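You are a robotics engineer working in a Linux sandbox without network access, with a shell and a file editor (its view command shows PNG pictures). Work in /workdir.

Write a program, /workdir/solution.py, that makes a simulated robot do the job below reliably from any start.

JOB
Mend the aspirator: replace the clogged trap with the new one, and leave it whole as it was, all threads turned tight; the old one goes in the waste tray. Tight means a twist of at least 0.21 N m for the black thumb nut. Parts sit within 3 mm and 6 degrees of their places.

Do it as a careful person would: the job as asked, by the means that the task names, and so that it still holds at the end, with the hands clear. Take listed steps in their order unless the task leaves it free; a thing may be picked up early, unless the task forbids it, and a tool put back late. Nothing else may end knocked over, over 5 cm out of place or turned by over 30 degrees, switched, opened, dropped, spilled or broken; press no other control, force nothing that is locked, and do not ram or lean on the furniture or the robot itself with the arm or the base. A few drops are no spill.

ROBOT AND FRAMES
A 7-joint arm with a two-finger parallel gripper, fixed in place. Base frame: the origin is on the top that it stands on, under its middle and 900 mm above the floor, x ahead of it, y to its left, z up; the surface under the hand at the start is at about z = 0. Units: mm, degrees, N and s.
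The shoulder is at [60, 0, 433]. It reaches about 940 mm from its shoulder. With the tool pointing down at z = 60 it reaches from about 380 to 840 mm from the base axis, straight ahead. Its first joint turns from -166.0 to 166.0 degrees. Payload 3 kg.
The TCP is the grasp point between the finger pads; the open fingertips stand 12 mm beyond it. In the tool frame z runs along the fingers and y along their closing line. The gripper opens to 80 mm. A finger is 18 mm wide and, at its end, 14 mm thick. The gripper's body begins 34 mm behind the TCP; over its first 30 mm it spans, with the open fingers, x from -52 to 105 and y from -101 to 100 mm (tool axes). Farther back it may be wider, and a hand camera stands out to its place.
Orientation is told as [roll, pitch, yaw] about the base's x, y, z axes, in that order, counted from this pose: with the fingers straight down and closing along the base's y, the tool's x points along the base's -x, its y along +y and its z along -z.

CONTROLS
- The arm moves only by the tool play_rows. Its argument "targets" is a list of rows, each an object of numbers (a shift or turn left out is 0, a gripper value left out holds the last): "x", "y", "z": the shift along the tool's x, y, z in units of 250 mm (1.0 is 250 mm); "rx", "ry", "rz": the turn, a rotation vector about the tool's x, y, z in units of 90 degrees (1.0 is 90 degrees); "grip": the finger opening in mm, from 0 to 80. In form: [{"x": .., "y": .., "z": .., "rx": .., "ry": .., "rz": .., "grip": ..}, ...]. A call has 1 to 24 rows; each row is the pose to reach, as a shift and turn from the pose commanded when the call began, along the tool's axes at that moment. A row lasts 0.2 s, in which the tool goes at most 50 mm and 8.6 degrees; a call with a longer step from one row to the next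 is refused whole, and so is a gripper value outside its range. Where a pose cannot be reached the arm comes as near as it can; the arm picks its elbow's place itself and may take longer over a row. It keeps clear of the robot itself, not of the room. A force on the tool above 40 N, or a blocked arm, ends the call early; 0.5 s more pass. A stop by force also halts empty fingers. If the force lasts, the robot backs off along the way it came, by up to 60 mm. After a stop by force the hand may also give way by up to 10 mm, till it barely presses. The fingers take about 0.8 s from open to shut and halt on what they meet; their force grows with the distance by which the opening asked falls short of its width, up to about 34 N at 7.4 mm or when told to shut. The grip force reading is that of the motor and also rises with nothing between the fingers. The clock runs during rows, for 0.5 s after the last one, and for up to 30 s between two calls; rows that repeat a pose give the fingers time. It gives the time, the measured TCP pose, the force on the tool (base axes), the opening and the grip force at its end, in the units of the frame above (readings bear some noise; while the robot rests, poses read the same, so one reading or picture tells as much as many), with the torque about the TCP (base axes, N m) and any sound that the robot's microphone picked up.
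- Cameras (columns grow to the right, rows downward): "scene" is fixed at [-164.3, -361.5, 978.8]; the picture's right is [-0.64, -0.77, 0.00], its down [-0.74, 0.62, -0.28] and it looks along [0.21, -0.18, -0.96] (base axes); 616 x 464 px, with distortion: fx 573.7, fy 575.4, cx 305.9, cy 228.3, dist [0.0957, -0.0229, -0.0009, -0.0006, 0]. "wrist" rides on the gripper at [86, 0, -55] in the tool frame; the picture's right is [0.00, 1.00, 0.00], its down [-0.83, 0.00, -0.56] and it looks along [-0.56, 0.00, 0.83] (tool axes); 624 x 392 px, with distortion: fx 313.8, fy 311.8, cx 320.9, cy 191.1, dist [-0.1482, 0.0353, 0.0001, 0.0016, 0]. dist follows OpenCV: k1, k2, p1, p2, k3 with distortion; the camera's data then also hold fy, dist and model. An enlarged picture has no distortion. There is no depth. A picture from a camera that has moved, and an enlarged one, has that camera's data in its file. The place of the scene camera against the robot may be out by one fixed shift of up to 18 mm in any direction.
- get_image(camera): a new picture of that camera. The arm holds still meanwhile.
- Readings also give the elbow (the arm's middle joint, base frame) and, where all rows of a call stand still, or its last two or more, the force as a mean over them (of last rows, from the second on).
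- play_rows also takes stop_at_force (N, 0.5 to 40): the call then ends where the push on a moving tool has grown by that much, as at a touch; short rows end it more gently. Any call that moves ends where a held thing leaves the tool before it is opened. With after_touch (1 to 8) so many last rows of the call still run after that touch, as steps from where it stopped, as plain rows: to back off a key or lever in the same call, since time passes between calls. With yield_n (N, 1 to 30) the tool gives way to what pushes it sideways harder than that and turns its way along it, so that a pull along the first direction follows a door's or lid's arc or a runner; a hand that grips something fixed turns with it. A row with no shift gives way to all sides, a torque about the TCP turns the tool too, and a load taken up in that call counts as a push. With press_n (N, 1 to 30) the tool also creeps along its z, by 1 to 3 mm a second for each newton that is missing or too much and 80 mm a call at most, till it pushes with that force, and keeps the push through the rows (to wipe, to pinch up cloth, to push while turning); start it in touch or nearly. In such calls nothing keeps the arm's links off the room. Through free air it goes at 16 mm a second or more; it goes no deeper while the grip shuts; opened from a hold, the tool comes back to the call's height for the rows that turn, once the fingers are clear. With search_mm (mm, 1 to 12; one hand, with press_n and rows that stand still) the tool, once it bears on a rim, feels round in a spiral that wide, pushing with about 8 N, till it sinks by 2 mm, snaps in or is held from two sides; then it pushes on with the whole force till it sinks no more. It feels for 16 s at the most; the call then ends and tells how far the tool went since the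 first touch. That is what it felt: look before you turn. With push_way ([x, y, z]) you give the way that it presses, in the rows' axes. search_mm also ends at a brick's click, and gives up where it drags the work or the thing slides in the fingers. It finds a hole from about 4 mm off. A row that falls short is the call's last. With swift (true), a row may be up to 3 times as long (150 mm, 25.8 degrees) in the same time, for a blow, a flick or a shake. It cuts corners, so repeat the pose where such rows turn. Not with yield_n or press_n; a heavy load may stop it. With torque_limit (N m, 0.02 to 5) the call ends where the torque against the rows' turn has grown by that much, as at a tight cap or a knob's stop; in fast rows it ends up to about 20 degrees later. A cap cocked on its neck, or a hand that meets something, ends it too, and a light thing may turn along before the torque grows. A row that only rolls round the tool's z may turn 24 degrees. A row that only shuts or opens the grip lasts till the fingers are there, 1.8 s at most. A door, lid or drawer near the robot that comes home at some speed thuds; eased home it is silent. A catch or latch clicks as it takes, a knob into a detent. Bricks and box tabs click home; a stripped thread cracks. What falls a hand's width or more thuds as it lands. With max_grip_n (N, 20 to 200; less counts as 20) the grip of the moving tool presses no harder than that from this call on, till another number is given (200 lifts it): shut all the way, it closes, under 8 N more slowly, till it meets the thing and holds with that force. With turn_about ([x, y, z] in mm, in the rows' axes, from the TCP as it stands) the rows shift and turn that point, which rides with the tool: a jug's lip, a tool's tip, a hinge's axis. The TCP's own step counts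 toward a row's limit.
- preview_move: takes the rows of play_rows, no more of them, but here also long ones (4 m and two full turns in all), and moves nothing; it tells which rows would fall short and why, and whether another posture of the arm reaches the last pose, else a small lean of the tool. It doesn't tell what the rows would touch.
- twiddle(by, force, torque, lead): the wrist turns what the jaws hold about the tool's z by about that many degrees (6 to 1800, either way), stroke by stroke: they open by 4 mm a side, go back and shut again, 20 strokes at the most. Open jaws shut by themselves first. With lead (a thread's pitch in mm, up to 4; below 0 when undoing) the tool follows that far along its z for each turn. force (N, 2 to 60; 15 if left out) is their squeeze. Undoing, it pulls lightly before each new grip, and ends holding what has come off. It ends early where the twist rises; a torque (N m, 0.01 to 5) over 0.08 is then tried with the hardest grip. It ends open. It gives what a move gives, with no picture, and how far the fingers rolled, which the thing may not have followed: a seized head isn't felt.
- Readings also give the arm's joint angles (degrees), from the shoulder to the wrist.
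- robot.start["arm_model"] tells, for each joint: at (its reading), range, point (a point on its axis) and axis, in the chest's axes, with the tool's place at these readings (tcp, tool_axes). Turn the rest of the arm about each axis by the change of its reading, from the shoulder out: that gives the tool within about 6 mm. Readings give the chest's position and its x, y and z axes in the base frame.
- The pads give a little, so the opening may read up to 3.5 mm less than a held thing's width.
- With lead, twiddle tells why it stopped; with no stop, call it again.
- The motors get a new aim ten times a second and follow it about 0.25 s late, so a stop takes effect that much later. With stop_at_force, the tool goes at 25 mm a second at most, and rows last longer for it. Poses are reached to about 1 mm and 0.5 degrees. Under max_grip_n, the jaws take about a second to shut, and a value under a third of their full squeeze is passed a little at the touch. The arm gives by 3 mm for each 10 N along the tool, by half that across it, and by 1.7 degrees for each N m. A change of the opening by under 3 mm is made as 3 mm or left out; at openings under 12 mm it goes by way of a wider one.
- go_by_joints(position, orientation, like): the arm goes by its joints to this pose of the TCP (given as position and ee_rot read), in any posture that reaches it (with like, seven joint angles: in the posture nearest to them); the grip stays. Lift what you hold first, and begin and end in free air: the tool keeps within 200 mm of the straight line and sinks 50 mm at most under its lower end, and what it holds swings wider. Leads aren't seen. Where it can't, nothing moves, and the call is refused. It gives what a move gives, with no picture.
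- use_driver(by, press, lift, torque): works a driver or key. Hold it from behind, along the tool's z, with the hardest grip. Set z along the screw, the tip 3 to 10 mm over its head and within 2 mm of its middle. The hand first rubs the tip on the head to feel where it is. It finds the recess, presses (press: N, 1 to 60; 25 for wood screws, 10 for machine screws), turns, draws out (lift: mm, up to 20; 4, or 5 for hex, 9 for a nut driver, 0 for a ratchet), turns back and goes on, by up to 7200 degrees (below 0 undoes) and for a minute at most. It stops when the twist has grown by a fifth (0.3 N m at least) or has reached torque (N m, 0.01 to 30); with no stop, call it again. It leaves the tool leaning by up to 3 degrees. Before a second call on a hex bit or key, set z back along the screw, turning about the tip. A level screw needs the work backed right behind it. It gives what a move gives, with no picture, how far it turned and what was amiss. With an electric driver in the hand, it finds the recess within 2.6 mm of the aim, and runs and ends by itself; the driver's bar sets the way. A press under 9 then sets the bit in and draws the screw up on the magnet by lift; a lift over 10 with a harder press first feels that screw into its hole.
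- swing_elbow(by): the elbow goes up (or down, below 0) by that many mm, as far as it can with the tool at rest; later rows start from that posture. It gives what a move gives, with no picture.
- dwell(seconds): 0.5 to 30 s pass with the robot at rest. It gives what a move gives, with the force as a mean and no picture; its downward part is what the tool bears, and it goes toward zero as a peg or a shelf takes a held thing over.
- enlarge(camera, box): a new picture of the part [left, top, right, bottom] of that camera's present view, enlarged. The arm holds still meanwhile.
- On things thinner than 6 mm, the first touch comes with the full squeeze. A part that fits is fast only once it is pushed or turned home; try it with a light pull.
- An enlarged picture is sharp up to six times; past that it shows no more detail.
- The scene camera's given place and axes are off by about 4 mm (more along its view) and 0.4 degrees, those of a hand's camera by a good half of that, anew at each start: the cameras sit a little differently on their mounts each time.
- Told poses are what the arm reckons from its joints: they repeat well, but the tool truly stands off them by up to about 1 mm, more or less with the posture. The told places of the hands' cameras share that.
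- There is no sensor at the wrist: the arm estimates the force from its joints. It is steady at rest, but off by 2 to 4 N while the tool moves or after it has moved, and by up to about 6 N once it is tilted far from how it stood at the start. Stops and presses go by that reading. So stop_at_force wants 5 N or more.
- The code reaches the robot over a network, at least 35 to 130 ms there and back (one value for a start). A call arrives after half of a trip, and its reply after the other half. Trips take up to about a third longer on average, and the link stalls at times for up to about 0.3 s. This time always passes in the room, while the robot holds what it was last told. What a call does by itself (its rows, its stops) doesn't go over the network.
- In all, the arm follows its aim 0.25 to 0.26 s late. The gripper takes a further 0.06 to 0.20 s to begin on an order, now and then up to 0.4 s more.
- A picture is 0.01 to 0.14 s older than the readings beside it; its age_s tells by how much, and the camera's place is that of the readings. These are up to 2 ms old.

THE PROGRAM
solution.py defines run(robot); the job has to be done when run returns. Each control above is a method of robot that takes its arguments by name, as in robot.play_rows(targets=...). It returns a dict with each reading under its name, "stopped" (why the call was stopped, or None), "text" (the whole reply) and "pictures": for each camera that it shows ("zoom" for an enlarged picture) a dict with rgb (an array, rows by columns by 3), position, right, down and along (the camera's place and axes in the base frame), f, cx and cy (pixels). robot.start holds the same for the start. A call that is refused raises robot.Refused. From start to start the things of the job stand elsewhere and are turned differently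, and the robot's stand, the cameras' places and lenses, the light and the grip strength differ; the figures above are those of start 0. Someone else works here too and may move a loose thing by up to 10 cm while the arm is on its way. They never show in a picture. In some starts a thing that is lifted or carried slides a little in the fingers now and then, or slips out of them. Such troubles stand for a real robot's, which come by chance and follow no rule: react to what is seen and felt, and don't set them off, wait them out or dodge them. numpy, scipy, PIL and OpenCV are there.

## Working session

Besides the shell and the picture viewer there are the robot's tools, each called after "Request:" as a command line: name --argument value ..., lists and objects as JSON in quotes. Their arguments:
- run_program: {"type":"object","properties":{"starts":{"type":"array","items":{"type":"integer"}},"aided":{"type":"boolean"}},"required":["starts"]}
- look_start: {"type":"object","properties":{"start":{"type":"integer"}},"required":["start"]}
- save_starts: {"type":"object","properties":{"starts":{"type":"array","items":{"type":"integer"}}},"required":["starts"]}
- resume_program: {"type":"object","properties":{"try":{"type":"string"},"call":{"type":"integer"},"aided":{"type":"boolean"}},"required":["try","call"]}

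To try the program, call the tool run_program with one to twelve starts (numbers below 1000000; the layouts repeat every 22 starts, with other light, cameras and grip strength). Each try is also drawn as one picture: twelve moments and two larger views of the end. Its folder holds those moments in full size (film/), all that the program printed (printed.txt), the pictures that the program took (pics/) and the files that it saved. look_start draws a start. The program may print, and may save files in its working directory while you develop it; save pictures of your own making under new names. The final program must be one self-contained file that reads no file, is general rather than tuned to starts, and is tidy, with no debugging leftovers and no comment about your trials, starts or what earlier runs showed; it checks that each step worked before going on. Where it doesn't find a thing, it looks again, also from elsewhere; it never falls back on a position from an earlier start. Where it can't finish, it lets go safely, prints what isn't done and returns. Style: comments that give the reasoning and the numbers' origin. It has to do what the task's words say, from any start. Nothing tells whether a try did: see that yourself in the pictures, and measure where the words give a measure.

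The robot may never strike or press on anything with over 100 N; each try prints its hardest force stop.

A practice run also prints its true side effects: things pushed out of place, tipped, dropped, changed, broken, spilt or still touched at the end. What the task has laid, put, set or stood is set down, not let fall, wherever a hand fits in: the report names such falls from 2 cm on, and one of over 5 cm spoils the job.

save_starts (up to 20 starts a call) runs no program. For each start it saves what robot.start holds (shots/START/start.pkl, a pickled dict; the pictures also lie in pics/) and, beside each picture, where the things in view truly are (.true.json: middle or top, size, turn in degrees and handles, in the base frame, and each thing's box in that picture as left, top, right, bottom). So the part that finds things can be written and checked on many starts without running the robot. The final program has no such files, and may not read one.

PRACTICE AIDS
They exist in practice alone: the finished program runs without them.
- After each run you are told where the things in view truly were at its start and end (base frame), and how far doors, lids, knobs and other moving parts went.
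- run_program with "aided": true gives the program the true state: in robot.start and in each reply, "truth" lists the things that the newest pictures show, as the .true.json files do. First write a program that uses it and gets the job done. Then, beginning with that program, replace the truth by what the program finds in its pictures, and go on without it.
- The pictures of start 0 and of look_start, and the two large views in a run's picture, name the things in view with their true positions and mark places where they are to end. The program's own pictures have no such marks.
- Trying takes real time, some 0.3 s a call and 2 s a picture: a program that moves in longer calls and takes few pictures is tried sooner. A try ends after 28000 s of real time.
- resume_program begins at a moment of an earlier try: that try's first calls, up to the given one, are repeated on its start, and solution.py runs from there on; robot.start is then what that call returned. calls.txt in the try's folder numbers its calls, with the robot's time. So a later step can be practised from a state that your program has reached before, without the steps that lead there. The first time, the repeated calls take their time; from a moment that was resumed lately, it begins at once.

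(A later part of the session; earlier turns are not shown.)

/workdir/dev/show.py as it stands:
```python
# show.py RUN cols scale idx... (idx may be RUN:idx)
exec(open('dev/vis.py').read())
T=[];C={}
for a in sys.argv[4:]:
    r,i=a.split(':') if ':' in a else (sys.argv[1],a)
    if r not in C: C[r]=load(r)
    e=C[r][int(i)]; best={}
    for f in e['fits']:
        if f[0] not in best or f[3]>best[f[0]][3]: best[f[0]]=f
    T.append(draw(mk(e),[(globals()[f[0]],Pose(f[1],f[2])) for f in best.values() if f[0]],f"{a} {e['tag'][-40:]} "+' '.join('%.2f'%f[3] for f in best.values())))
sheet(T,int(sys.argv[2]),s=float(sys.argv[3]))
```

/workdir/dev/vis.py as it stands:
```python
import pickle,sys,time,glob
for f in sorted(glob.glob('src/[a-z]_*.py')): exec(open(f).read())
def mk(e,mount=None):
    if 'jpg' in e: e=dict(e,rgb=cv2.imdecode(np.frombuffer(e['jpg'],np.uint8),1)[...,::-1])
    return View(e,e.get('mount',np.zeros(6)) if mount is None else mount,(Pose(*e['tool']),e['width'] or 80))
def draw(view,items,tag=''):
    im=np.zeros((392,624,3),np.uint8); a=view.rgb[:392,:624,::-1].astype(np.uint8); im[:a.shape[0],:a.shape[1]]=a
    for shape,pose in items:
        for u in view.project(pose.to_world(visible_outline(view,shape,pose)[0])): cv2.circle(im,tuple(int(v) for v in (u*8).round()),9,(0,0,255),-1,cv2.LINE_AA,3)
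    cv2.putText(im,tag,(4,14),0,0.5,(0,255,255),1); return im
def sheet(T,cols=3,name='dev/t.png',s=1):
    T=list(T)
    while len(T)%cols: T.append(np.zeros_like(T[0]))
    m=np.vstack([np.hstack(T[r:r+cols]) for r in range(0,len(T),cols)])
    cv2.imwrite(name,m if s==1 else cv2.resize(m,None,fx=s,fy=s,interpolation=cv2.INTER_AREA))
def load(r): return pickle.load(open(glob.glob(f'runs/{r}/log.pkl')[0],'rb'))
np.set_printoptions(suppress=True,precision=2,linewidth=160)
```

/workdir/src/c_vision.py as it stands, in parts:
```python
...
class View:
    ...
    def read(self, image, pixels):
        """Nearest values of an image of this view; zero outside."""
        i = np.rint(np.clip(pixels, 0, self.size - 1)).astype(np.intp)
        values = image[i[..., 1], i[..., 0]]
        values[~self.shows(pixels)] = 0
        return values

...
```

Request:
run_program --starts '[0,4,13,16]'

```text
start 0: the program ran to its end; ended at 1023 s after 704 calls; force stops 0; side effects: none; picture: runs/011_start0/film.png
truly, at the start (base frame, mm): new trap middle [154.0, -316.0, 40.0], turned 73.0 degrees; blue baffle middle [23.0, -532.0, 107.0], turned -97.0 degrees; clear dome middle [23.0, -532.0, 117.0], turned -97.0 degrees; clamp bar middle [23.0, -532.0, 136.0], turned -97.0 degrees; black thumb nut middle [30.0, -479.0, 149.0], turned -97.0 degrees; black thumb nut middle [16.0, -586.0, 149.0], turned -97.0 degrees; suction waste top [44.0, -762.0, 12.0], turned -97.0 degrees; aspirator middle [30.0, -533.0, 81.0], turned -97.0 degrees; leaflet middle [346.0, -613.0, 133.0], turned -111.0 degrees; aspirator board middle [23.0, -532.0, 4.0], turned -97.0 degrees; rumpled scrub top middle [299.0, -82.0, 44.0], its own corners (two of the hem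, then the upper outer ends) [[295.0, -176.0, 3.0], [281.0, -69.0, 2.0], [417.0, -177.0, 12.0], [231.0, -143.0, 1.0]], the middle of its top edge [345.0, 24.0, 5.0], 12% lying open
truly, at the end (base frame, mm): blue baffle middle [23.0, -532.0, 107.0], turned -90.0 degrees; clear dome middle [23.0, -532.0, 117.0], turned -97.0 degrees; clamp bar middle [23.0, -533.0, 136.0], turned -97.0 degrees; black thumb nut middle [30.0, -479.0, 149.0], turned 91.0 degrees; black thumb nut middle [16.0, -586.0, 149.0], turned 53.0 degrees; clogged trap middle [39.0, -747.0, 44.0], turned -91.0 degrees; suction waste top [44.0, -762.0, 12.0], turned -97.0 degrees; aspirator middle [30.0, -534.0, 81.0], turned -97.0 degrees; aspirator board middle [23.0, -532.0, 4.0], turned -97.0 degrees; waste tray middle [44.0, -762.0, 22.0], turned -97.0 degrees; leaflet middle [346.0, -613.0, 133.0], turned -111.0 degrees
Trying again to fit the clamp bar: it slipped out of the fingers
Trying again to fit the clamp bar: the clamp bar is not home
Trying again to screw on the thumb nut: the thumb nut stops 3 mm over its seat
sim 1023.2 real 2239 cpu 42

start 4: the program ran to its end; ended at 412 s after 275 calls; force stops 1, the hardest at 40 N; side effects: none; picture: runs/011_start4/film.png
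truly, at the start (base frame, mm): new trap middle [552.0, 104.0, 40.0], turned 171.0 degrees; blue baffle middle [435.0, 183.0, 107.0], turned -148.0 degrees; clear dome middle [435.0, 183.0, 117.0], turned -148.0 degrees; clamp bar middle [435.0, 183.0, 136.0], turned -148.0 degrees; black thumb nut middle [481.0, 212.0, 149.0], turned -148.0 degrees; black thumb nut middle [390.0, 154.0, 149.0], turned -148.0 degrees; suction waste top [272.0, 20.0, 12.0], turned -148.0 degrees; leaflet middle [627.0, -58.0, 133.0], turned -149.0 degrees; waste tray middle [272.0, 20.0, 22.0], turned -148.0 degrees
truly, at the end (base frame, mm): new trap middle [552.0, 104.0, 40.0], turned 171.0 degrees; blue baffle middle [620.0, 393.0, 24.0], turned -148.0 degrees; clear dome middle [583.0, 324.0, 22.0], turned -147.0 degrees; clamp bar middle [623.0, 242.0, 13.0], turned -148.0 degrees; black thumb nut middle [547.0, 254.0, 16.0], turned 44.0 degrees; black thumb nut middle [518.0, 317.0, 16.0], turned 51.0 degrees; clogged trap middle [435.0, 183.0, 86.0], turned -148.0 degrees; aspirator middle [439.0, 176.0, 81.0], turned -148.0 degrees; aspirator board middle [435.0, 183.0, 4.0], turned -148.0 degrees; waste tray middle [272.0, 20.0, 22.0], turned -148.0 degrees; leaflet middle [627.0, -58.0, 133.0], turned -149.0 degrees
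Trying again to put the clogged trap in the tray: the fingers met something
Trying again to put the clogged trap in the tray: the fingers met something
Trying again to put the clogged trap in the tray: the fingers met something
Trying again to put the clogged trap in the tray: the fingers met something
Trying again to put the clogged trap in the tray: the fingers met something
Trying again to put the clogged trap in the tray: the fingers met something
Stopped: it went wrong six times. Not done: put the clogged trap in the tray; fit the new trap; fit the baffle; fit the dome; fit the clamp bar; screw on the thumb nut; screw on the thumb nut; tighten the thumb nuts.
sim 411.9 real 829 cpu 31

start 13: the program ran to its end; ended at 713 s after 485 calls; force stops 0; side effects: none; picture: runs/011_start13/film.png
truly, at the start (base frame, mm): new trap middle [488.0, 383.0, 40.0], turned 30.0 degrees; blue baffle middle [359.0, 404.0, 107.0], turned -123.0 degrees; clear dome middle [359.0, 404.0, 117.0], turned -123.0 degrees; clamp bar middle [359.0, 404.0, 136.0], turned -123.0 degrees; black thumb nut middle [388.0, 449.0, 149.0], turned -123.0 degrees; black thumb nut middle [329.0, 358.0, 149.0], turned -123.0 degrees; suction waste top [278.0, 188.0, 12.0], turned -123.0 degrees; aspirator middle [365.0, 400.0, 81.0], turned -123.0 degrees; aspirator board middle [359.0, 404.0, 4.0], turned -123.0 degrees; waste tray middle [278.0, 188.0, 22.0], turned -123.0 degrees
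truly, at the end (base frame, mm): blue baffle middle [360.0, 405.0, 107.0], turned -123.0 degrees; clear dome middle [360.0, 404.0, 117.0], turned -123.0 degrees; clamp bar middle [359.0, 404.0, 136.0], turned -123.0 degrees; black thumb nut middle [465.0, 530.0, 16.0], turned 70.0 degrees; black thumb nut middle [224.0, 340.0, 16.0], turned 64.0 degrees; clogged trap middle [314.0, 183.0, 44.0], turned -144.0 degrees; suction waste top [278.0, 188.0, 12.0], turned -123.0 degrees; aspirator middle [365.0, 400.0, 81.0], turned -123.0 degrees; aspirator board middle [359.0, 404.0, 4.0], turned -123.0 degrees; leaflet middle [614.0, 240.0, 133.0], turned -114.0 degrees; rumpled scrub top middle [803.0, 689.0, 44.0], its own corners (two of the hem, then the upper outer ends) [[759.0, 606.0, 3.0], [793.0, 708.0, 2.0], [868.0, 551.0, 12.0], [716.0, 664.0, 1.0]], the middle of its top edge [891.0, 764.0, 5.0], 12% lying open
Trying again to fit the new trap: the new trap stops 2 mm over its seat
Trying again to fit the new trap: the new trap is not home
Trying again to screw on the thumb nut: the thumb nut stops 3 mm over its seat
Trying again to screw on the thumb nut: the thumb nut stops 3 mm over its seat
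Trying again to screw on the thumb nut: the thumb nut stops 3 mm over its seat
Trying again to screw on the thumb nut: the thumb nut stops 3 mm over its seat
Trying again to screw on the thumb nut: the thumb nut stops 4 mm over its seat
Trying again to screw on the thumb nut: the thumb nut stops 3 mm over its seat
Stopped: it went wrong six times. Not done: screw on the thumb nut; screw on the thumb nut; tighten the thumb nuts.
sim 713.0 real 1516 cpu 40

start 16: the program ran to its end; ended at 1018 s after 679 calls; force stops 0; side effects: none; picture: runs/011_start16/film.png
truly, at the start (base frame, mm): new trap middle [182.0, -270.0, 40.0], turned -36.0 degrees; blue baffle middle [59.0, -453.0, 107.0], turned -94.0 degrees; clear dome middle [59.0, -453.0, 117.0], turned -94.0 degrees; clamp bar middle [59.0, -453.0, 136.0], turned -94.0 degrees; black thumb nut middle [63.0, -399.0, 149.0], turned -94.0 degrees; black thumb nut middle [55.0, -507.0, 149.0], turned -94.0 degrees; suction waste top [93.0, -681.0, 12.0], turned -94.0 degrees; aspirator middle [66.0, -453.0, 81.0], turned -94.0 degrees; aspirator board middle [59.0, -453.0, 4.0], turned -94.0 degrees; waste tray middle [93.0, -681.0, 22.0], turned -94.0 degrees
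truly, at the end (base frame, mm): blue baffle middle [58.0, -453.0, 107.0], turned -103.0 degrees; clear dome middle [58.0, -453.0, 117.0], turned -94.0 degrees; clamp bar middle [59.0, -453.0, 136.0], turned -94.0 degrees; black thumb nut middle [63.0, -399.0, 149.0], turned 149.0 degrees; black thumb nut middle [55.0, -507.0, 149.0], turned 39.0 degrees; clogged trap middle [94.0, -681.0, 44.0], turned -94.0 degrees; suction waste top [93.0, -681.0, 12.0], turned -94.0 degrees; aspirator middle [66.0, -453.0, 81.0], turned -94.0 degrees; aspirator board middle [59.0, -453.0, 4.0], turned -94.0 degrees; waste tray middle [93.0, -681.0, 22.0], turned -94.0 degrees; leaflet middle [374.0, -461.0, 133.0], turned -95.0 degrees
Trying again to fit the new trap: the new trap has moved
Trying again to fit the new trap: the new trap is not home
Trying again to fit the new trap: the new trap is not home
Trying again to fit the clamp bar: the clamp bar stops 5 mm over its seat
Trying again to fit the clamp bar: the clamp bar stops 4 mm over its seat
Trying again to fit the clamp bar: the clamp bar stops 5 mm over its seat
sim 1018.1 real 2216 cpu 44
```

```bash
cd /workdir; grep -n "fit " runs/011_start16/trace.txt | grep -v -e follow_nut -e glance -e scan | cut -d: -f2- | sed 's/  fit //; s/board //; s/, /,/g' | cut -c1-135 | sed -n '1p;12,200p'; tail -1 runs/011_start16/trace.txt
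```

```text
0 find_kit/find_aspirator CLAMP q 0.70 [2.36,1.2,0.0] d [2.36,1.2,0.0] tilt 0.0 hand [-1.46,0.58,289.5]
22 park/measure_hold NUT q 0.79 [-55.55,-0.57,164.41] d [-1.42,-0.05,1.41] tilt 0.5 hand [-1.31,0.23,15.88]
24 park/set_down/measure_hold NUT q 0.61 [129.13,-0.19,32.92] d [-1.25,-0.13,0.27] tilt 0.2 hand [-2.56,0.1,16.15]
34 park/measure_hold NUT q 0.77 [51.8,-0.05,164.13] d [-1.64,-0.48,1.54] tilt 0.7 hand [-1.4,0.2,15.68]
36 park/set_down/measure_hold NUT q 0.72 [130.39,-70.17,32.88] d [-0.19,0.07,-0.17] tilt 0.1 hand [-1.59,0.27,15.51]
37 take/see BAR q 0.60 [-0.57,0.29,133.24] d [-0.57,0.29,2.24] tilt 0.0 hand [0.58,0.28,86.06]
38 park/measure_hold BAR q 0.66 [0.41,0.12,161.02] d [-0.49,0.05,0.78] tilt 0.5 hand [-0.37,0.21,14.28]
40 park/set_down/measure_hold BAR q 0.77 [231.96,-100.13,30.75] d [-2.66,-0.27,2.25] tilt 1.6 hand [-3.02,-0.06,16.53]
41 take/see DOME q 0.78 [0.38,0.08,102.85] d [0.38,0.08,-0.15] tilt 0.0 hand [-0.55,0.52,96.55]
42 park/measure_hold DOME q 0.85 [-0.85,-0.34,131.81] d [-0.15,-0.27,-0.91] tilt 0.5 hand [0.01,-0.13,20.29]
44 park/set_down/measure_hold DOME q 0.94 [-130.42,-99.7,32.85] d [-0.1,0.12,0.56] tilt 0.2 hand [-0.08,-0.01,20.85]
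45 take/see BAFFLE q 0.81 [-0.16,-0.31,91.35] d [-0.16,-0.31,0.35] tilt 0.0 hand [0.53,-0.35,102.95]
46 park/measure_hold BAFFLE q 0.58 [0.93,0.09,108.57] d [-0.77,0.18,-0.47] tilt 4.4 hand [-0.98,-0.28,27.23]
48 park/set_down/measure_hold BAFFLE q 0.66 [129.85,102.3,30.49] d [-2.89,1.03,1.87] tilt 2.0 hand [-3.88,0.75,29.1]
49 take/see TRAP q 0.53 [0.49,0.16,53.49] d [0.49,0.16,-1.01] tilt 0.0 hand [-0.43,0.26,135.91]
50 discard/measure_hold TRAP q 0.75 [0.37,0.57,107.35] d [-0.51,-0.02,0.55] tilt 0.2 hand [-0.28,0.25,60.25]
51 discard/see TRAY q 0.74 [225.04,50.03,7.4] d [-0.59,-0.07,-0.6] tilt 0.0 hand [0.98,0.08,125.0]
52 discard/set_down/measure_hold TRAP q 0.79 [225.99,50.45,37.24] d [-0.12,-0.47,0.61] tilt 1.4 hand [-0.4,-0.22,60.86]
53 take/see TRAP q 0.91 [-187.65,103.05,7.9] d [2.58,-6.57,-0.1] tilt 0.0 hand [-12.23,-15.27,133.99]
54 take/see TRAP q 0.02 [-189.55,101.74,7.91] d [-1.89,-1.32,0.01] tilt 0.0 hand [-4.29,1.65,80.59]
55 take/see TRAP q 0.04 [-178.79,95.1,7.9] d [8.86,-7.95,-0.01] tilt 0.0 hand [-12.36,-23.02,133.28]
57 take/see TRAP q 0.92 [-154.44,25.06,7.75] d [-0.44,0.46,-0.25] tilt 0.0 hand [-16.18,-1.33,133.87]
58 take/see TRAP q 0.90 [-154.81,24.74,8.18] d [-0.37,-0.32,0.43] tilt 0.0 hand [-5.17,0.33,79.75]
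59 fit_in/lower_onto/measure_hold TRAP q 0.87 [-153.68,24.61,29.17] d [-0.28,-0.68,-1.14] tilt 0.5 hand [-4.64,-0.46,58.35]
60 fit_in/lower_onto/measure_hold TRAP q 0.83 [-0.45,0.61,112.78] d [-0.15,0.4,0.48] tilt 0.7 hand [-4.79,-0.07,58.83]
61 fit_in/see TRAP q 0.49 [-0.39,0.31,55.5] d [-0.39,0.31,1.0] tilt 0.0 hand [-11.03,0.35,132.04]
62 take/see TRAP q 0.50 [-0.15,0.37,55.71] d [-0.26,0.07,1.34] tilt 0.2 hand [-0.18,0.26,133.69]
63 fit_in/lower_onto/measure_hold TRAP q 0.86 [0.64,0.09,107.37] d [-0.28,-0.01,0.4] tilt 0.3 hand [-0.62,0.27,60.03]
64 fit_in/lower_onto/measure_hold TRAP q 0.83 [0.07,-0.23,113.38] d [-0.61,0.06,-0.31] tilt 0.4 hand [-1.23,0.33,59.72]
65 fit_in/see TRAP q 0.51 [0.47,-0.22,52.77] d [0.47,-0.22,-1.73] tilt 0.0 hand [-2.62,0.71,136.61]
66 take/see TRAP q 0.51 [-0.1,-0.07,53.81] d [-0.27,-0.01,-0.46] tilt 0.1 hand [-0.14,-0.29,135.39]
67 fit_in/lower_onto/measure_hold TRAP q 0.82 [0.07,-0.06,107.46] d [-0.64,-0.01,0.31] tilt 0.4 hand [-0.56,-0.04,59.94]
68 fit_in/lower_onto/measure_hold TRAP q 0.81 [-0.04,-0.21,112.53] d [-0.01,0.04,0.43] tilt 0.4 hand [-0.57,-0.0,60.37]
69 fit_in/see TRAP q 0.52 [0.36,0.25,53.3] d [0.36,0.25,-1.2] tilt 0.0 hand [-1.25,0.44,135.5]
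70 take/see BAFFLE q 0.82 [130.97,97.09,7.36] d [-3.01,-0.8,-0.64] tilt 0.0 hand [1.97,0.79,103.25]
71 take/see BAFFLE q 0.79 [130.69,97.61,7.28] d [0.52,0.28,-0.07] tilt 0.0 hand [-0.69,0.56,49.01]
72 fit_in/lower_onto/measure_hold BAFFLE q 0.70 [130.48,98.68,27.25] d [-1.56,0.33,0.2] tilt 1.5 hand [-2.03,0.08,28.24]
73 fit_in/lower_onto/measure_hold BAFFLE q 0.63 [0.59,0.56,113.76] d [-0.28,0.04,-0.15] tilt 0.6 hand [-2.31,0.12,28.09]
74 fit_in/see BAFFLE q 0.83 [-0.77,0.26,91.35] d [-0.77,0.26,0.35] tilt 0.0 hand [-3.72,0.44,101.79]
75 take/see DOME q 0.96 [-130.6,-99.66,7.95] d [-0.06,-0.06,-0.05] tilt 0.0 hand [-0.58,1.11,95.65]
76 take/see DOME q 0.96 [-130.73,-99.72,8.18] d [0.13,0.06,0.23] tilt 0.0 hand [-0.16,0.33,45.12]
77 fit_in/lower_onto/measure_hold DOME q 0.95 [-130.77,-99.51,29.69] d [-0.19,-0.05,-1.55] tilt 0.7 hand [-0.33,0.03,18.6]
78 fit_in/lower_onto/measure_hold DOME q 0.84 [-1.0,0.25,135.75] d [0.25,-0.06,0.65] tilt 0.1 hand [-0.08,-0.04,19.25]
79 fit_in/see DOME q 0.81 [0.19,0.3,102.98] d [0.19,0.3,-0.02] tilt 0.0 hand [-0.57,-0.27,94.72]
80 take/see BAR q 0.88 [227.69,-100.13,8.13] d [-3.25,-0.42,0.13] tilt 0.0 hand [3.09,0.11,88.77]
81 take/see BAR q 0.80 [227.85,-100.16,8.23] d [0.17,-0.03,0.1] tilt 0.0 hand [-0.09,-0.12,28.87]
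82 fit_in/lower_onto/measure_hold BAR q 0.75 [227.59,-100.88,28.42] d [0.04,-0.04,-0.19] tilt 0.6 hand [-0.06,-0.25,14.09]
83 fit_in/lower_onto/measure_hold BAR q 0.69 [0.48,0.78,165.95] d [-0.79,0.46,1.08] tilt 1.2 hand [-0.85,0.21,15.16]
84 fit_in/lower_onto/measure_hold BAR q 0.70 [-0.22,0.26,176.99] d [-0.72,0.1,0.35] tilt 5.1 hand [-1.57,0.31,15.51]
85 fit_in/lower_onto/measure_hold BAR q 0.67 [-0.76,0.83,167.47] d [0.36,-0.02,-0.62] tilt 0.4 hand [-1.21,0.29,14.89]
86 fit_in/lower_onto/measure_hold BAR q 0.62 [-0.36,-0.06,178.06] d [0.19,-0.21,-0.08] tilt 5.5 hand [-1.03,0.08,14.8]
87 fit_in/lower_onto/measure_hold BAR q 0.62 [1.27,0.35,167.76] d [-0.98,-0.1,-0.4] tilt 0.5 hand [-2.0,-0.02,14.41]
88 fit_in/lower_onto/measure_hold BAR q 0.60 [-0.98,-0.35,178.45] d [0.44,-0.13,-1.23] tilt 4.8 hand [-1.56,-0.15,13.18]
89 fit_in/lower_onto/measure_hold BAR q 0.61 [-0.5,0.1,166.99] d [0.13,-0.3,0.18] tilt 0.2 hand [-1.43,-0.45,13.36]
90 fit_in/see BAR q 0.64 [-0.24,0.08,131.64] d [-0.24,0.08,0.64] tilt 0.0 hand [-19.69,-1.35,86.15]
91 take/see NUT q 0.74 [132.66,0.25,7.89] d [2.54,0.42,-0.11] tilt 0.0 hand [1.91,-0.79,90.52]
92 take/see NUT q 0.71 [132.52,0.18,7.95] d [-0.14,-0.07,0.06] tilt 0.0 hand [-0.35,-0.12,34.65]
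93 screw_on/lower_onto/measure_hold NUT q 0.78 [131.02,0.22,26.55] d [-1.45,0.59,0.73] tilt 0.8 hand [-1.97,0.26,16.54]
94 screw_on/lower_onto/measure_hold NUT q 0.80 [-53.47,0.25,167.1] d [0.99,0.12,-0.75] tilt 0.4 hand [-0.98,0.37,15.79]
103 take/see NUT q 0.75 [131.0,-69.39,7.87] d [0.49,0.06,-0.13] tilt 0.0 hand [0.66,-1.13,90.52]
104 take/see NUT q 0.74 [131.04,-69.58,7.87] d [0.04,-0.19,-0.0] tilt 0.0 hand [-0.16,-0.08,34.43]
105 screw_on/lower_onto/measure_hold NUT q 0.73 [129.65,-69.62,27.09] d [-1.25,0.22,0.78] tilt 0.5 hand [-1.44,0.11,16.31]
106 screw_on/lower_onto/measure_hold NUT q 0.80 [53.69,0.16,167.71] d [0.09,0.04,-0.13] tilt 0.3 hand [-1.35,0.15,16.18]
mount [-2.66, 0.96, -1.95, 0.12, 0.06, 0.08] board [58.99, -452.59, 0.0] -93.93684184189466
```

```bash
cd /workdir && grep -h "stopped" runs/011_start4/trace.txt | tail -7 | sed 's/, /,/g' | cut -c1-200; echo; grep -B7 -A3 "leaves\|left\|slip" runs/011_start0/trace.txt | sed 's/, /,/g' | cut -c1-230 | head -30
```

```text
345.2 park/set_down/move [-267.7,-78.8,35.6] [0.1,-0.7,31.7] F [0.8,-0.3,2.1] T 0.07 w 25.3 q [-14,86] stopped in row 5: the force on the tool changed by as much as was asked; the commanded pose now l
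357.3 take/move [-0.4,-0.4,121.0] [0.0,13.7,32.0] F [1.0,-0.7,2.0] T 0.05 w 30.1 q [-21,141] stopped in row 5: the force on the tool passed its limit at 40 N (the readings are from after the stop); th
368.3 take/move [-0.2,0.1,121.1] [0.0,13.9,32.5] F [2.6,-1.3,3.1] T 0.0 w 30.1 q [-20,141] stopped in row 5: the force on the tool changed by as much as was asked; the commanded pose now lies on the r
379.3 take/move [-0.6,-0.3,120.9] [0.0,13.8,32.4] F [0.4,-0.4,2.5] T 0.21 w 30.1 q [-19,141] stopped in row 5: the force on the tool changed by as much as was asked; the commanded pose now lies on the
390.4 take/move [-0.7,-0.1,120.5] [0.0,13.4,32.5] F [1.6,-0.2,1.9] T -0.01 w 30.1 q [-18,141] stopped in row 5: the force on the tool changed by as much as was asked; the commanded pose now lies on th
399.5 take/move [-0.0,-0.1,120.7] [-0.2,13.6,32.6] F [-0.4,-0.1,5.1] T 0.15 w 30.1 q [-17,141] stopped in row 5: the force on the tool changed by as much as was asked; the commanded pose now lies on t
410.5 take/move [-0.6,-0.2,120.9] [0.0,13.9,32.7] F [0.2,-0.2,1.5] T 0.08 w 30.1 q [-16,141] stopped in row 5: the force on the tool changed by as much as was asked; the commanded pose now lies on the

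529.0 take/settle [189.6,-80.1,21.5] [0.1,-0.1,-97.5] F [-0.5,0.0,-1.6] T 0.12 w 41.0 q [10,70]  
531.1 take/settle [189.7,-79.8,21.5] [0.1,-0.1,-97.5] F [-0.6,-1.2,-1.4] T 0.06 w 41.0 q [10,70]  
533.1 take/settle [190.1,-79.9,21.2] [0.1,-0.1,-97.5] F [-0.7,-0.7,-2.2] T 0.08 w 41.0 q [10,70]  
534.4 take/close_on/grip [190.1,-79.9,21.3] [0.1,-0.1,-97.5] F [-0.7,-0.6,-2.2] T 0.12 w 23.4 q [10,70]  
536.0 take/rise/move [189.9,-80.0,41.8] [0.1,-0.1,-97.5] F [-1.8,-0.9,-1.9] T 0.04 w 24.1 q [10,72]  
  fit 70 fit_in/lower_onto/measure_hold BAR q 0.28 board [190.64,-80.09,20.65] d [-0.71,0.04,8.24] tilt 8.8 hand [-0.69,-0.11,21.15]
  fit 70 fit_in/lower_onto/measure_hold BAR q 0.57 board [192.2,-80.24,27.7] d [-2.29,-0.1,1.19] tilt 29.3 hand [-2.26,-0.25,14.1]
537.1 fit_in/lower_onto/go/travel/rise/move [190.6,-80.2,52.3] [0.1,-0.2,-97.4] F [-0.8,-0.7,-0.4] T 0.05 w 0.0 q [10,73] stopped in row 1: the held thing left the tool; the commanded pose is now the measured one 
538.1 back_off/grip [190.7,-80.3,52.3] [0.1,-0.1,-97.5] F [-0.5,-0.7,-0.6] T 0.01 w 10.0 q [10,73]  
540.2 back_off/rise/move [190.2,-80.0,191.0] [0.1,0.0,-97.4] F [-0.5,-0.4,-2.0] T 0.1 w 10.0 q [12,82]  
541.4 take/go/travel/move [190.6,-79.8,96.8] [0.1,-0.1,-97.4] F [-0.7,-0.5,-1.3] T 0.13 w 41.0 q [10,77]  
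```

```bash
cd /workdir && python3 dev/show.py 011_start16 3 1 22 24 40 37 46 48 61 83 91
```

```text
(no output)
```

View /workdir/dev/t.png

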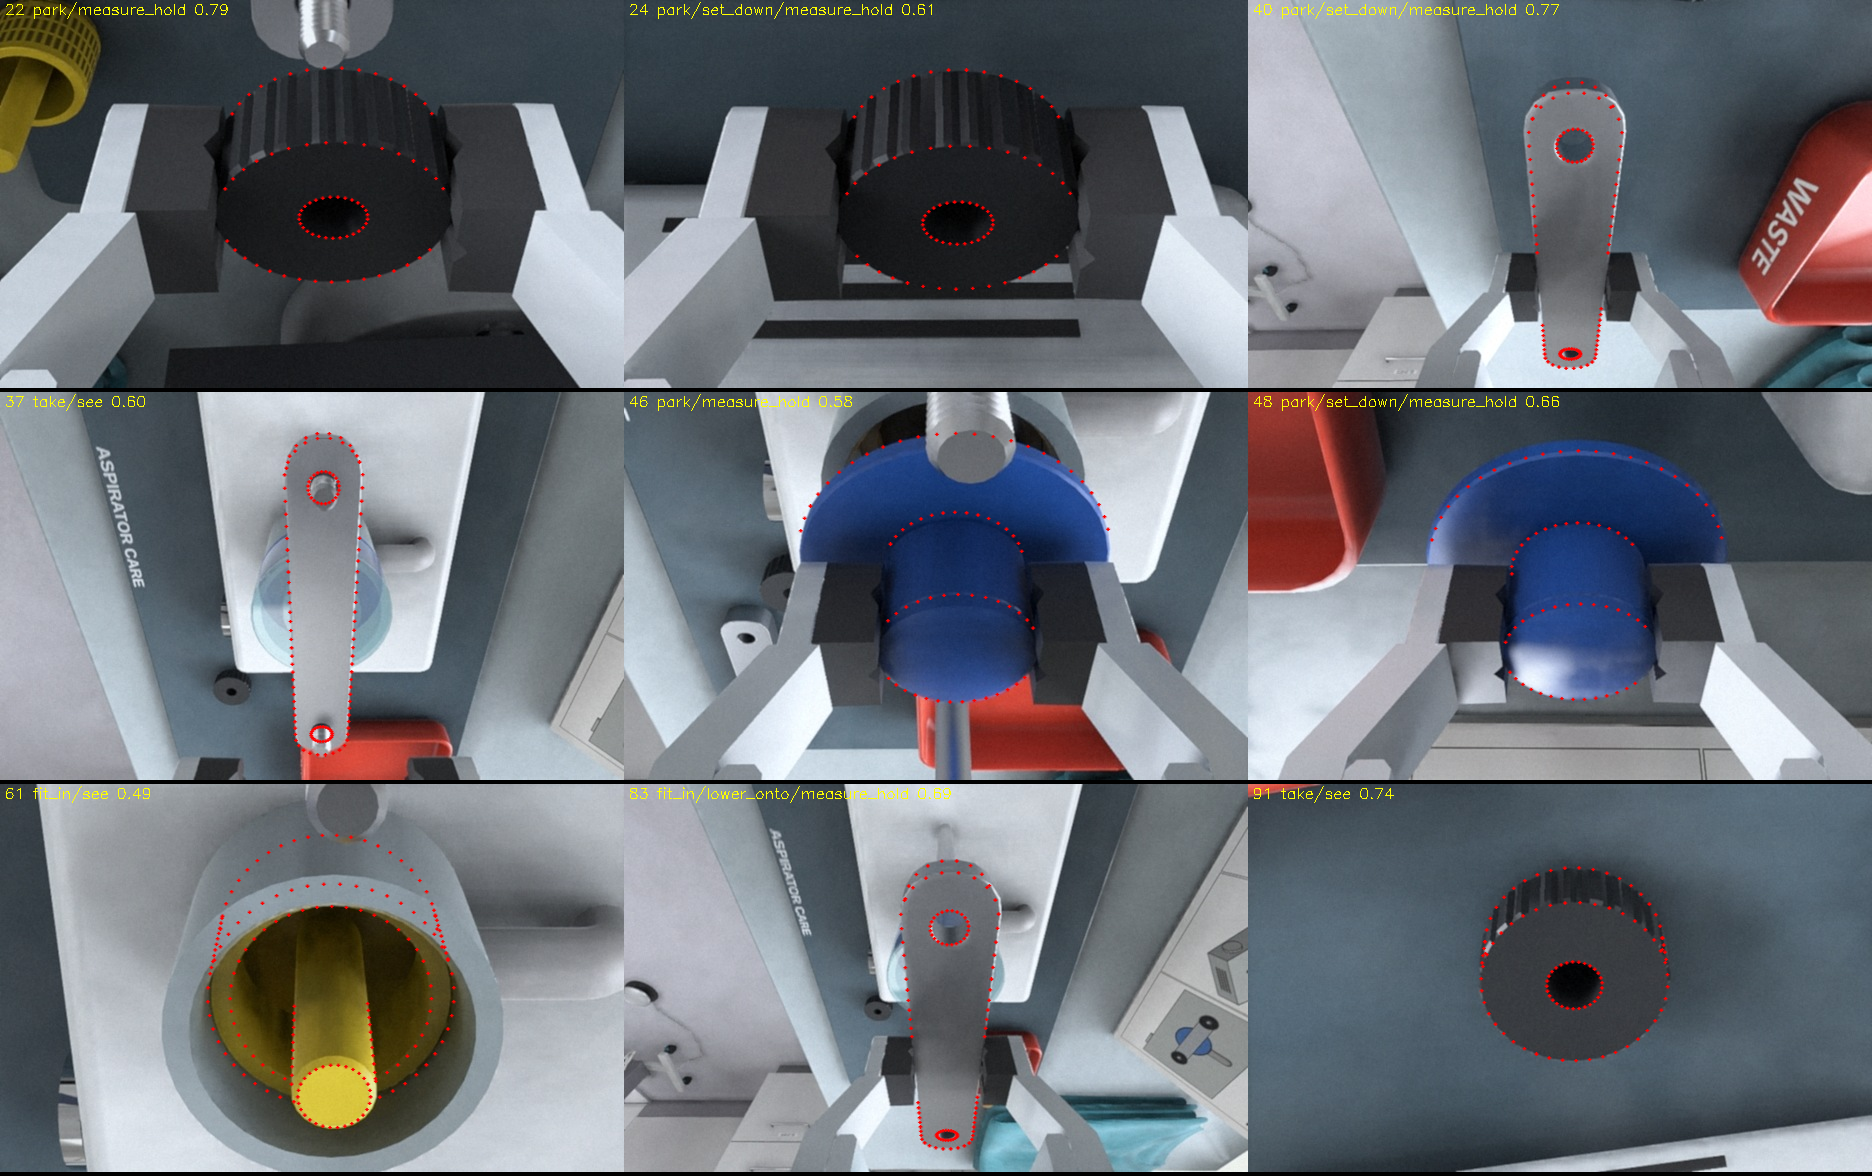

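```bash
cd /workdir && for s in 0 13; do echo "== $s"; grep "fit " runs/011_start$s/trace.txt | grep -e measure_hold -e fit_in/see | sed 's/  fit //; s/board.* d //; s/, /,/g; s/measure_hold//; s/lower_onto//; s/hand.*//' | awk '{print $1,$3,$5,$6,$8}' | paste - - - ; done; grep -e "lower_onto/move" -e feel_in -e lower_onto/settle runs/011_start13/trace.txt | tail -12| sed 's/, /,/g' | cut -c1-130; grep "tighten" runs/011_start0/trace.txt | grep -v fit | awk '/twist/{for(i=1;i<=NF;i++) if($i=="T") printf "%s ", $(i+1)} /tighten\/grip/{printf "| "} /rise/{print ""}'; grep "follow_nut" runs/011_start0/trace.txt | grep fit | sed 's/.*q \([0-9.]*\) board \[[^,]*, [^,]*, \([^]]*\)\].*/\2/' | tr '\n' ' '
```

```text
== 0
22 NUT 0.85 [-1.89,-0.05,1.19] 0.7	24 NUT 0.79 [-0.03,0.06,0.33] 0.1	34 NUT 0.88 [-1.76,0.08,1.64] 0.7
36 NUT 0.83 [0.03,-0.09,-0.76] 0.3	38 BAR 0.70 [-0.6,0.13,1.05] 0.7	40 BAR 0.84 [1.37,-0.05,-0.46] 0.7
42 DOME 0.87 [0.02,-0.01,-0.51] 0.8	44 DOME 0.94 [-0.33,-0.15,-0.65] 0.2	46 BAFFLE 0.69 [-1.66,-0.11,1.01] 1.6
48 BAFFLE 0.77 [-1.57,0.31,0.94] 0.3	50 TRAP 0.76 [-0.57,0.02,0.74] 0.3	52 TRAP 0.78 [1.6,0.05,0.31] 0.3
55 TRAP 0.90 [-0.21,-0.25,-0.34] 0.5	56 TRAP 0.86 [-0.27,0.14,0.47] 0.0	57 TRAP 0.56 [0.54,0.03,-1.25] 0.0
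60 BAFFLE 0.77 [-2.32,-0.33,0.52] 0.1	61 BAFFLE 0.67 [0.45,-0.07,-0.53] 1.6	62 BAFFLE 0.89 [-0.56,-0.02,0.14] 0.0
65 DOME 0.93 [0.07,0.34,-1.3] 1.0	66 DOME 0.64 [-2.7,0.06,1.95] 5.0	67 DOME 0.85 [-1.17,-0.21,-0.38] 0.0
70 BAR 0.28 [-0.71,0.04,8.24] 8.8	70 BAR 0.57 [-2.29,-0.1,1.19] 29.3	73 BAR 0.81 [-0.85,0.12,0.23] 0.1
74 BAR 0.74 [0.31,0.12,0.22] 0.1	75 BAR 0.65 [0.21,0.13,1.79] 0.0	77 BAR 0.74 [-0.75,-0.02,0.5] 0.8
78 BAR 0.73 [0.08,0.41,-0.13] 0.2	79 BAR 0.65 [0.04,-0.23,0.37] 0.0	82 NUT 0.73 [-1.2,0.13,0.51] 1.0
83 NUT 0.88 [0.01,-0.13,0.48] 0.6	94 NUT 0.84 [-1.82,-0.07,1.04] 0.8	95 NUT 0.85 [-0.33,-0.08,0.1] 0.3
96 NUT 0.86 [0.21,-0.01,-0.65] 1.5	97 NUT 0.85 [0.09,0.11,0.15] 0.1	
== 13
22 NUT 0.86 [-2.31,-0.41,1.95] 0.9	24 NUT 0.87 [-0.09,-0.11,0.11] 0.1	34 NUT 0.88 [-1.94,-0.83,1.8] 0.7
36 NUT 0.89 [-0.35,0.33,-0.29] 0.1	38 BAR 0.80 [-0.75,-0.14,1.04] 0.9	40 BAR 0.87 [0.74,-0.16,-0.43] 0.7
42 DOME 0.85 [-0.46,0.0,-0.63] 0.7	44 DOME 0.95 [0.68,-0.34,-0.12] 0.2	46 BAFFLE 0.67 [-3.65,-0.35,1.72] 2.1
48 BAFFLE 0.80 [1.44,0.42,-0.42] 0.7	50 TRAP 0.86 [-1.05,-0.14,1.22] 0.2	52 TRAP 0.81 [-0.14,-0.14,-0.16] 0.8
55 TRAP 0.88 [-0.57,-0.05,-0.36] 0.5	56 TRAP 0.89 [-0.01,0.55,-0.82] 0.3	57 TRAP 0.90 [-0.48,-0.36,0.75] 0.3
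58 TRAP 0.89 [0.47,0.69,-0.57] 0.2	59 TRAP 0.57 [-0.11,-0.03,4.06] 0.0	61 TRAP 0.90 [1.19,-0.31,0.42] 1.1
62 TRAP 0.89 [-0.02,-0.12,-0.04] 0.2	63 TRAP 0.58 [-0.67,0.02,-0.76] 0.0	66 BAFFLE 0.75 [-2.32,0.0,0.36] 1.7
67 BAFFLE 0.75 [-1.4,-0.58,-0.15] 0.7	68 BAFFLE 0.89 [1.15,-0.59,0.35] 0.0	71 DOME 0.96 [-0.02,0.14,-1.35] 0.9
72 DOME 0.90 [-0.37,0.23,0.38] 0.3	73 DOME 0.83 [-1.32,0.71,-0.43] 0.0	76 BAR 0.85 [-1.32,-0.07,0.75] 0.1
77 BAR 0.79 [-0.7,-0.15,1.01] 0.9	78 BAR 0.70 [-1.2,-0.42,-1.3] 0.0	81 NUT 0.94 [-2.39,0.51,0.37] 0.8
82 NUT 0.86 [-0.32,-0.39,0.41] 0.2	83 NUT 0.87 [-0.22,-0.18,0.2] 0.7	84 NUT 0.86 [0.27,0.07,-0.09] 0.2
85 NUT 0.87 [-0.07,-0.09,-0.57] 0.4	86 NUT 0.88 [0.12,0.45,0.56] 0.2	87 NUT 0.86 [0.2,0.19,-0.72] 0.6
88 NUT 0.89 [-0.45,-0.58,0.22] 0.2	89 NUT 0.86 [-0.14,0.28,0.08] 0.6	90 NUT 0.89 [0.26,-0.18,-0.48] 0.2
91 NUT 0.87 [0.18,-0.13,0.33] 0.4	92 NUT 0.90 [-0.29,0.23,-0.23] 0.3	93 NUT 0.88 [-0.18,-0.04,0.39] 0.5
94 NUT 0.88 [0.29,0.06,-0.35] 0.5		
676.3 screw_on/lower_onto/settle/move [-57.5,0.3,171.4] [0.3,2.6,-129.9] F [-1.0,-0.9,-0.6] T -0.2 w 27.2 q [19,125]  
678.3 screw_on/lower_onto/settle [-57.8,0.2,171.2] [0.3,2.5,-130.0] F [0.4,-0.3,-0.8] T -0.1 w 27.2 q [19,125]  
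680.2 screw_on/lower_onto/settle [-57.0,0.4,171.6] [0.3,2.5,-130.0] F [0.0,0.1,-0.8] T -0.05 w 27.2 q [19,125]  
681.9 screw_on/lower_onto/move [-56.9,0.7,167.5] [0.3,2.5,-130.0] F [-0.2,0.0,0.5] T -0.13 w 27.2 q [19,125] stopped in row 5: the
686.1 screw_on/lower_onto/feel_in [-57.9,-0.2,167.5] [0.3,2.6,-130.0] F [-1.7,0.5,4.5] T -0.17 w 27.2 q [19,125]  
687.4 screw_on/lower_onto/feel_in/move [-58.1,0.0,167.5] [0.3,2.5,-130.0] F [0.4,-0.6,0.0] T -0.02 w 27.2 q [19,125] stopped in ro
690.2 screw_on/lower_onto/settle/move [-57.3,0.6,171.6] [0.3,2.6,-130.0] F [-0.1,-0.5,-0.3] T -0.07 w 27.2 q [20,125]  
692.2 screw_on/lower_onto/settle [-57.2,0.2,171.3] [0.3,2.5,-130.0] F [0.1,0.4,-1.0] T -0.13 w 27.2 q [20,125]  
694.1 screw_on/lower_onto/settle [-57.1,0.8,171.5] [0.3,2.5,-130.0] F [0.5,-0.4,0.2] T -0.03 w 27.2 q [20,125]  
695.8 screw_on/lower_onto/move [-58.0,1.2,167.3] [0.3,2.5,-130.0] F [-0.1,0.2,-0.2] T -0.12 w 27.2 q [20,125] stopped in row 5: th
699.9 screw_on/lower_onto/feel_in [-58.2,-0.0,167.3] [0.2,2.7,-129.9] F [-0.6,-0.1,4.5] T -0.18 w 27.2 q [20,125]  
701.2 screw_on/lower_onto/feel_in/move [-58.7,0.2,167.3] [0.3,2.6,-129.9] F [-0.6,-0.8,-0.2] T -0.11 w 27.2 q [20,125] stopped in 
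0.21 0.16 0.08 0.05 0.07 0.05 0.08 | 0.12 0.06 0.01 -0.05 0.1 0.05 -0.07 -0.14 -0.04 0.1 0.09 0.02 0.04 0.08 0.08 0.04 0.07 0.01 -0.08 -0.07 -0.04 0.04 0.11 -0.1 -0.07 0.05 0.11 0.16 0.21 0.24 0.14 0.04 0.11 0.16 0.06 0.03 | 
0.06 0.08 0.06 0.0 0.14 0.11 0.15 | 0.11 0.05 0.06 -0.01 0.0 0.08 0.1 0.1 0.17 0.07 0.08 0.1 0.12 0.05 0.06 0.08 0.05 -0.02 0.12 0.08 0.09 0.1 0.11 0.04 0.23 0.07 0.02 0.19 0.19 0.28 0.5 0.56 0.56 | 
0.01 0.07 0.06 0.09 -0.02 0.17 0.1 | 0.14 0.17 0.13 0.22 0.19 0.28 0.21 0.18 0.07 0.04 0.28 0.24 0.25 0.28 0.41 0.54 0.36 0.52 | 
0.1 0.1 0.03 0.05 0.03 0.05 0.16 | -0.16 0.81 0.63 0.56 | 
140.63 141.4 142.48 143.36 144.26 145.32 146.45 147.03 147.78 140.61 140.67 141.97 143.52 144.05 145.07 145.9 146.88 147.77 147.17 146.06 145.32 144.13 143.21 142.35 142.09 140.44 147.05 146.11 145.22 144.12 143.18 142.03 141.45 141.55 140.91 140.34 141.31 140.65 140.33 140.48 
```

```bash
cd /workdir && cat > dev/h3.py <<'E'
exec(open('dev/vis.py').read())
L=load('011_start13'); T=[]
for i,g in ((24,1.8),(79,1.6),(48,1.2),(64,1.2),(55,1),(53,1)):
    v=mk(L[i]); im=draw(v,[],str(i)); T.append((255*(im/255.)**(1/g)).astype(np.uint8))
sheet(T,3,s=1.05)
E
python3 dev/h3.py
```

```text
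(no output)
```

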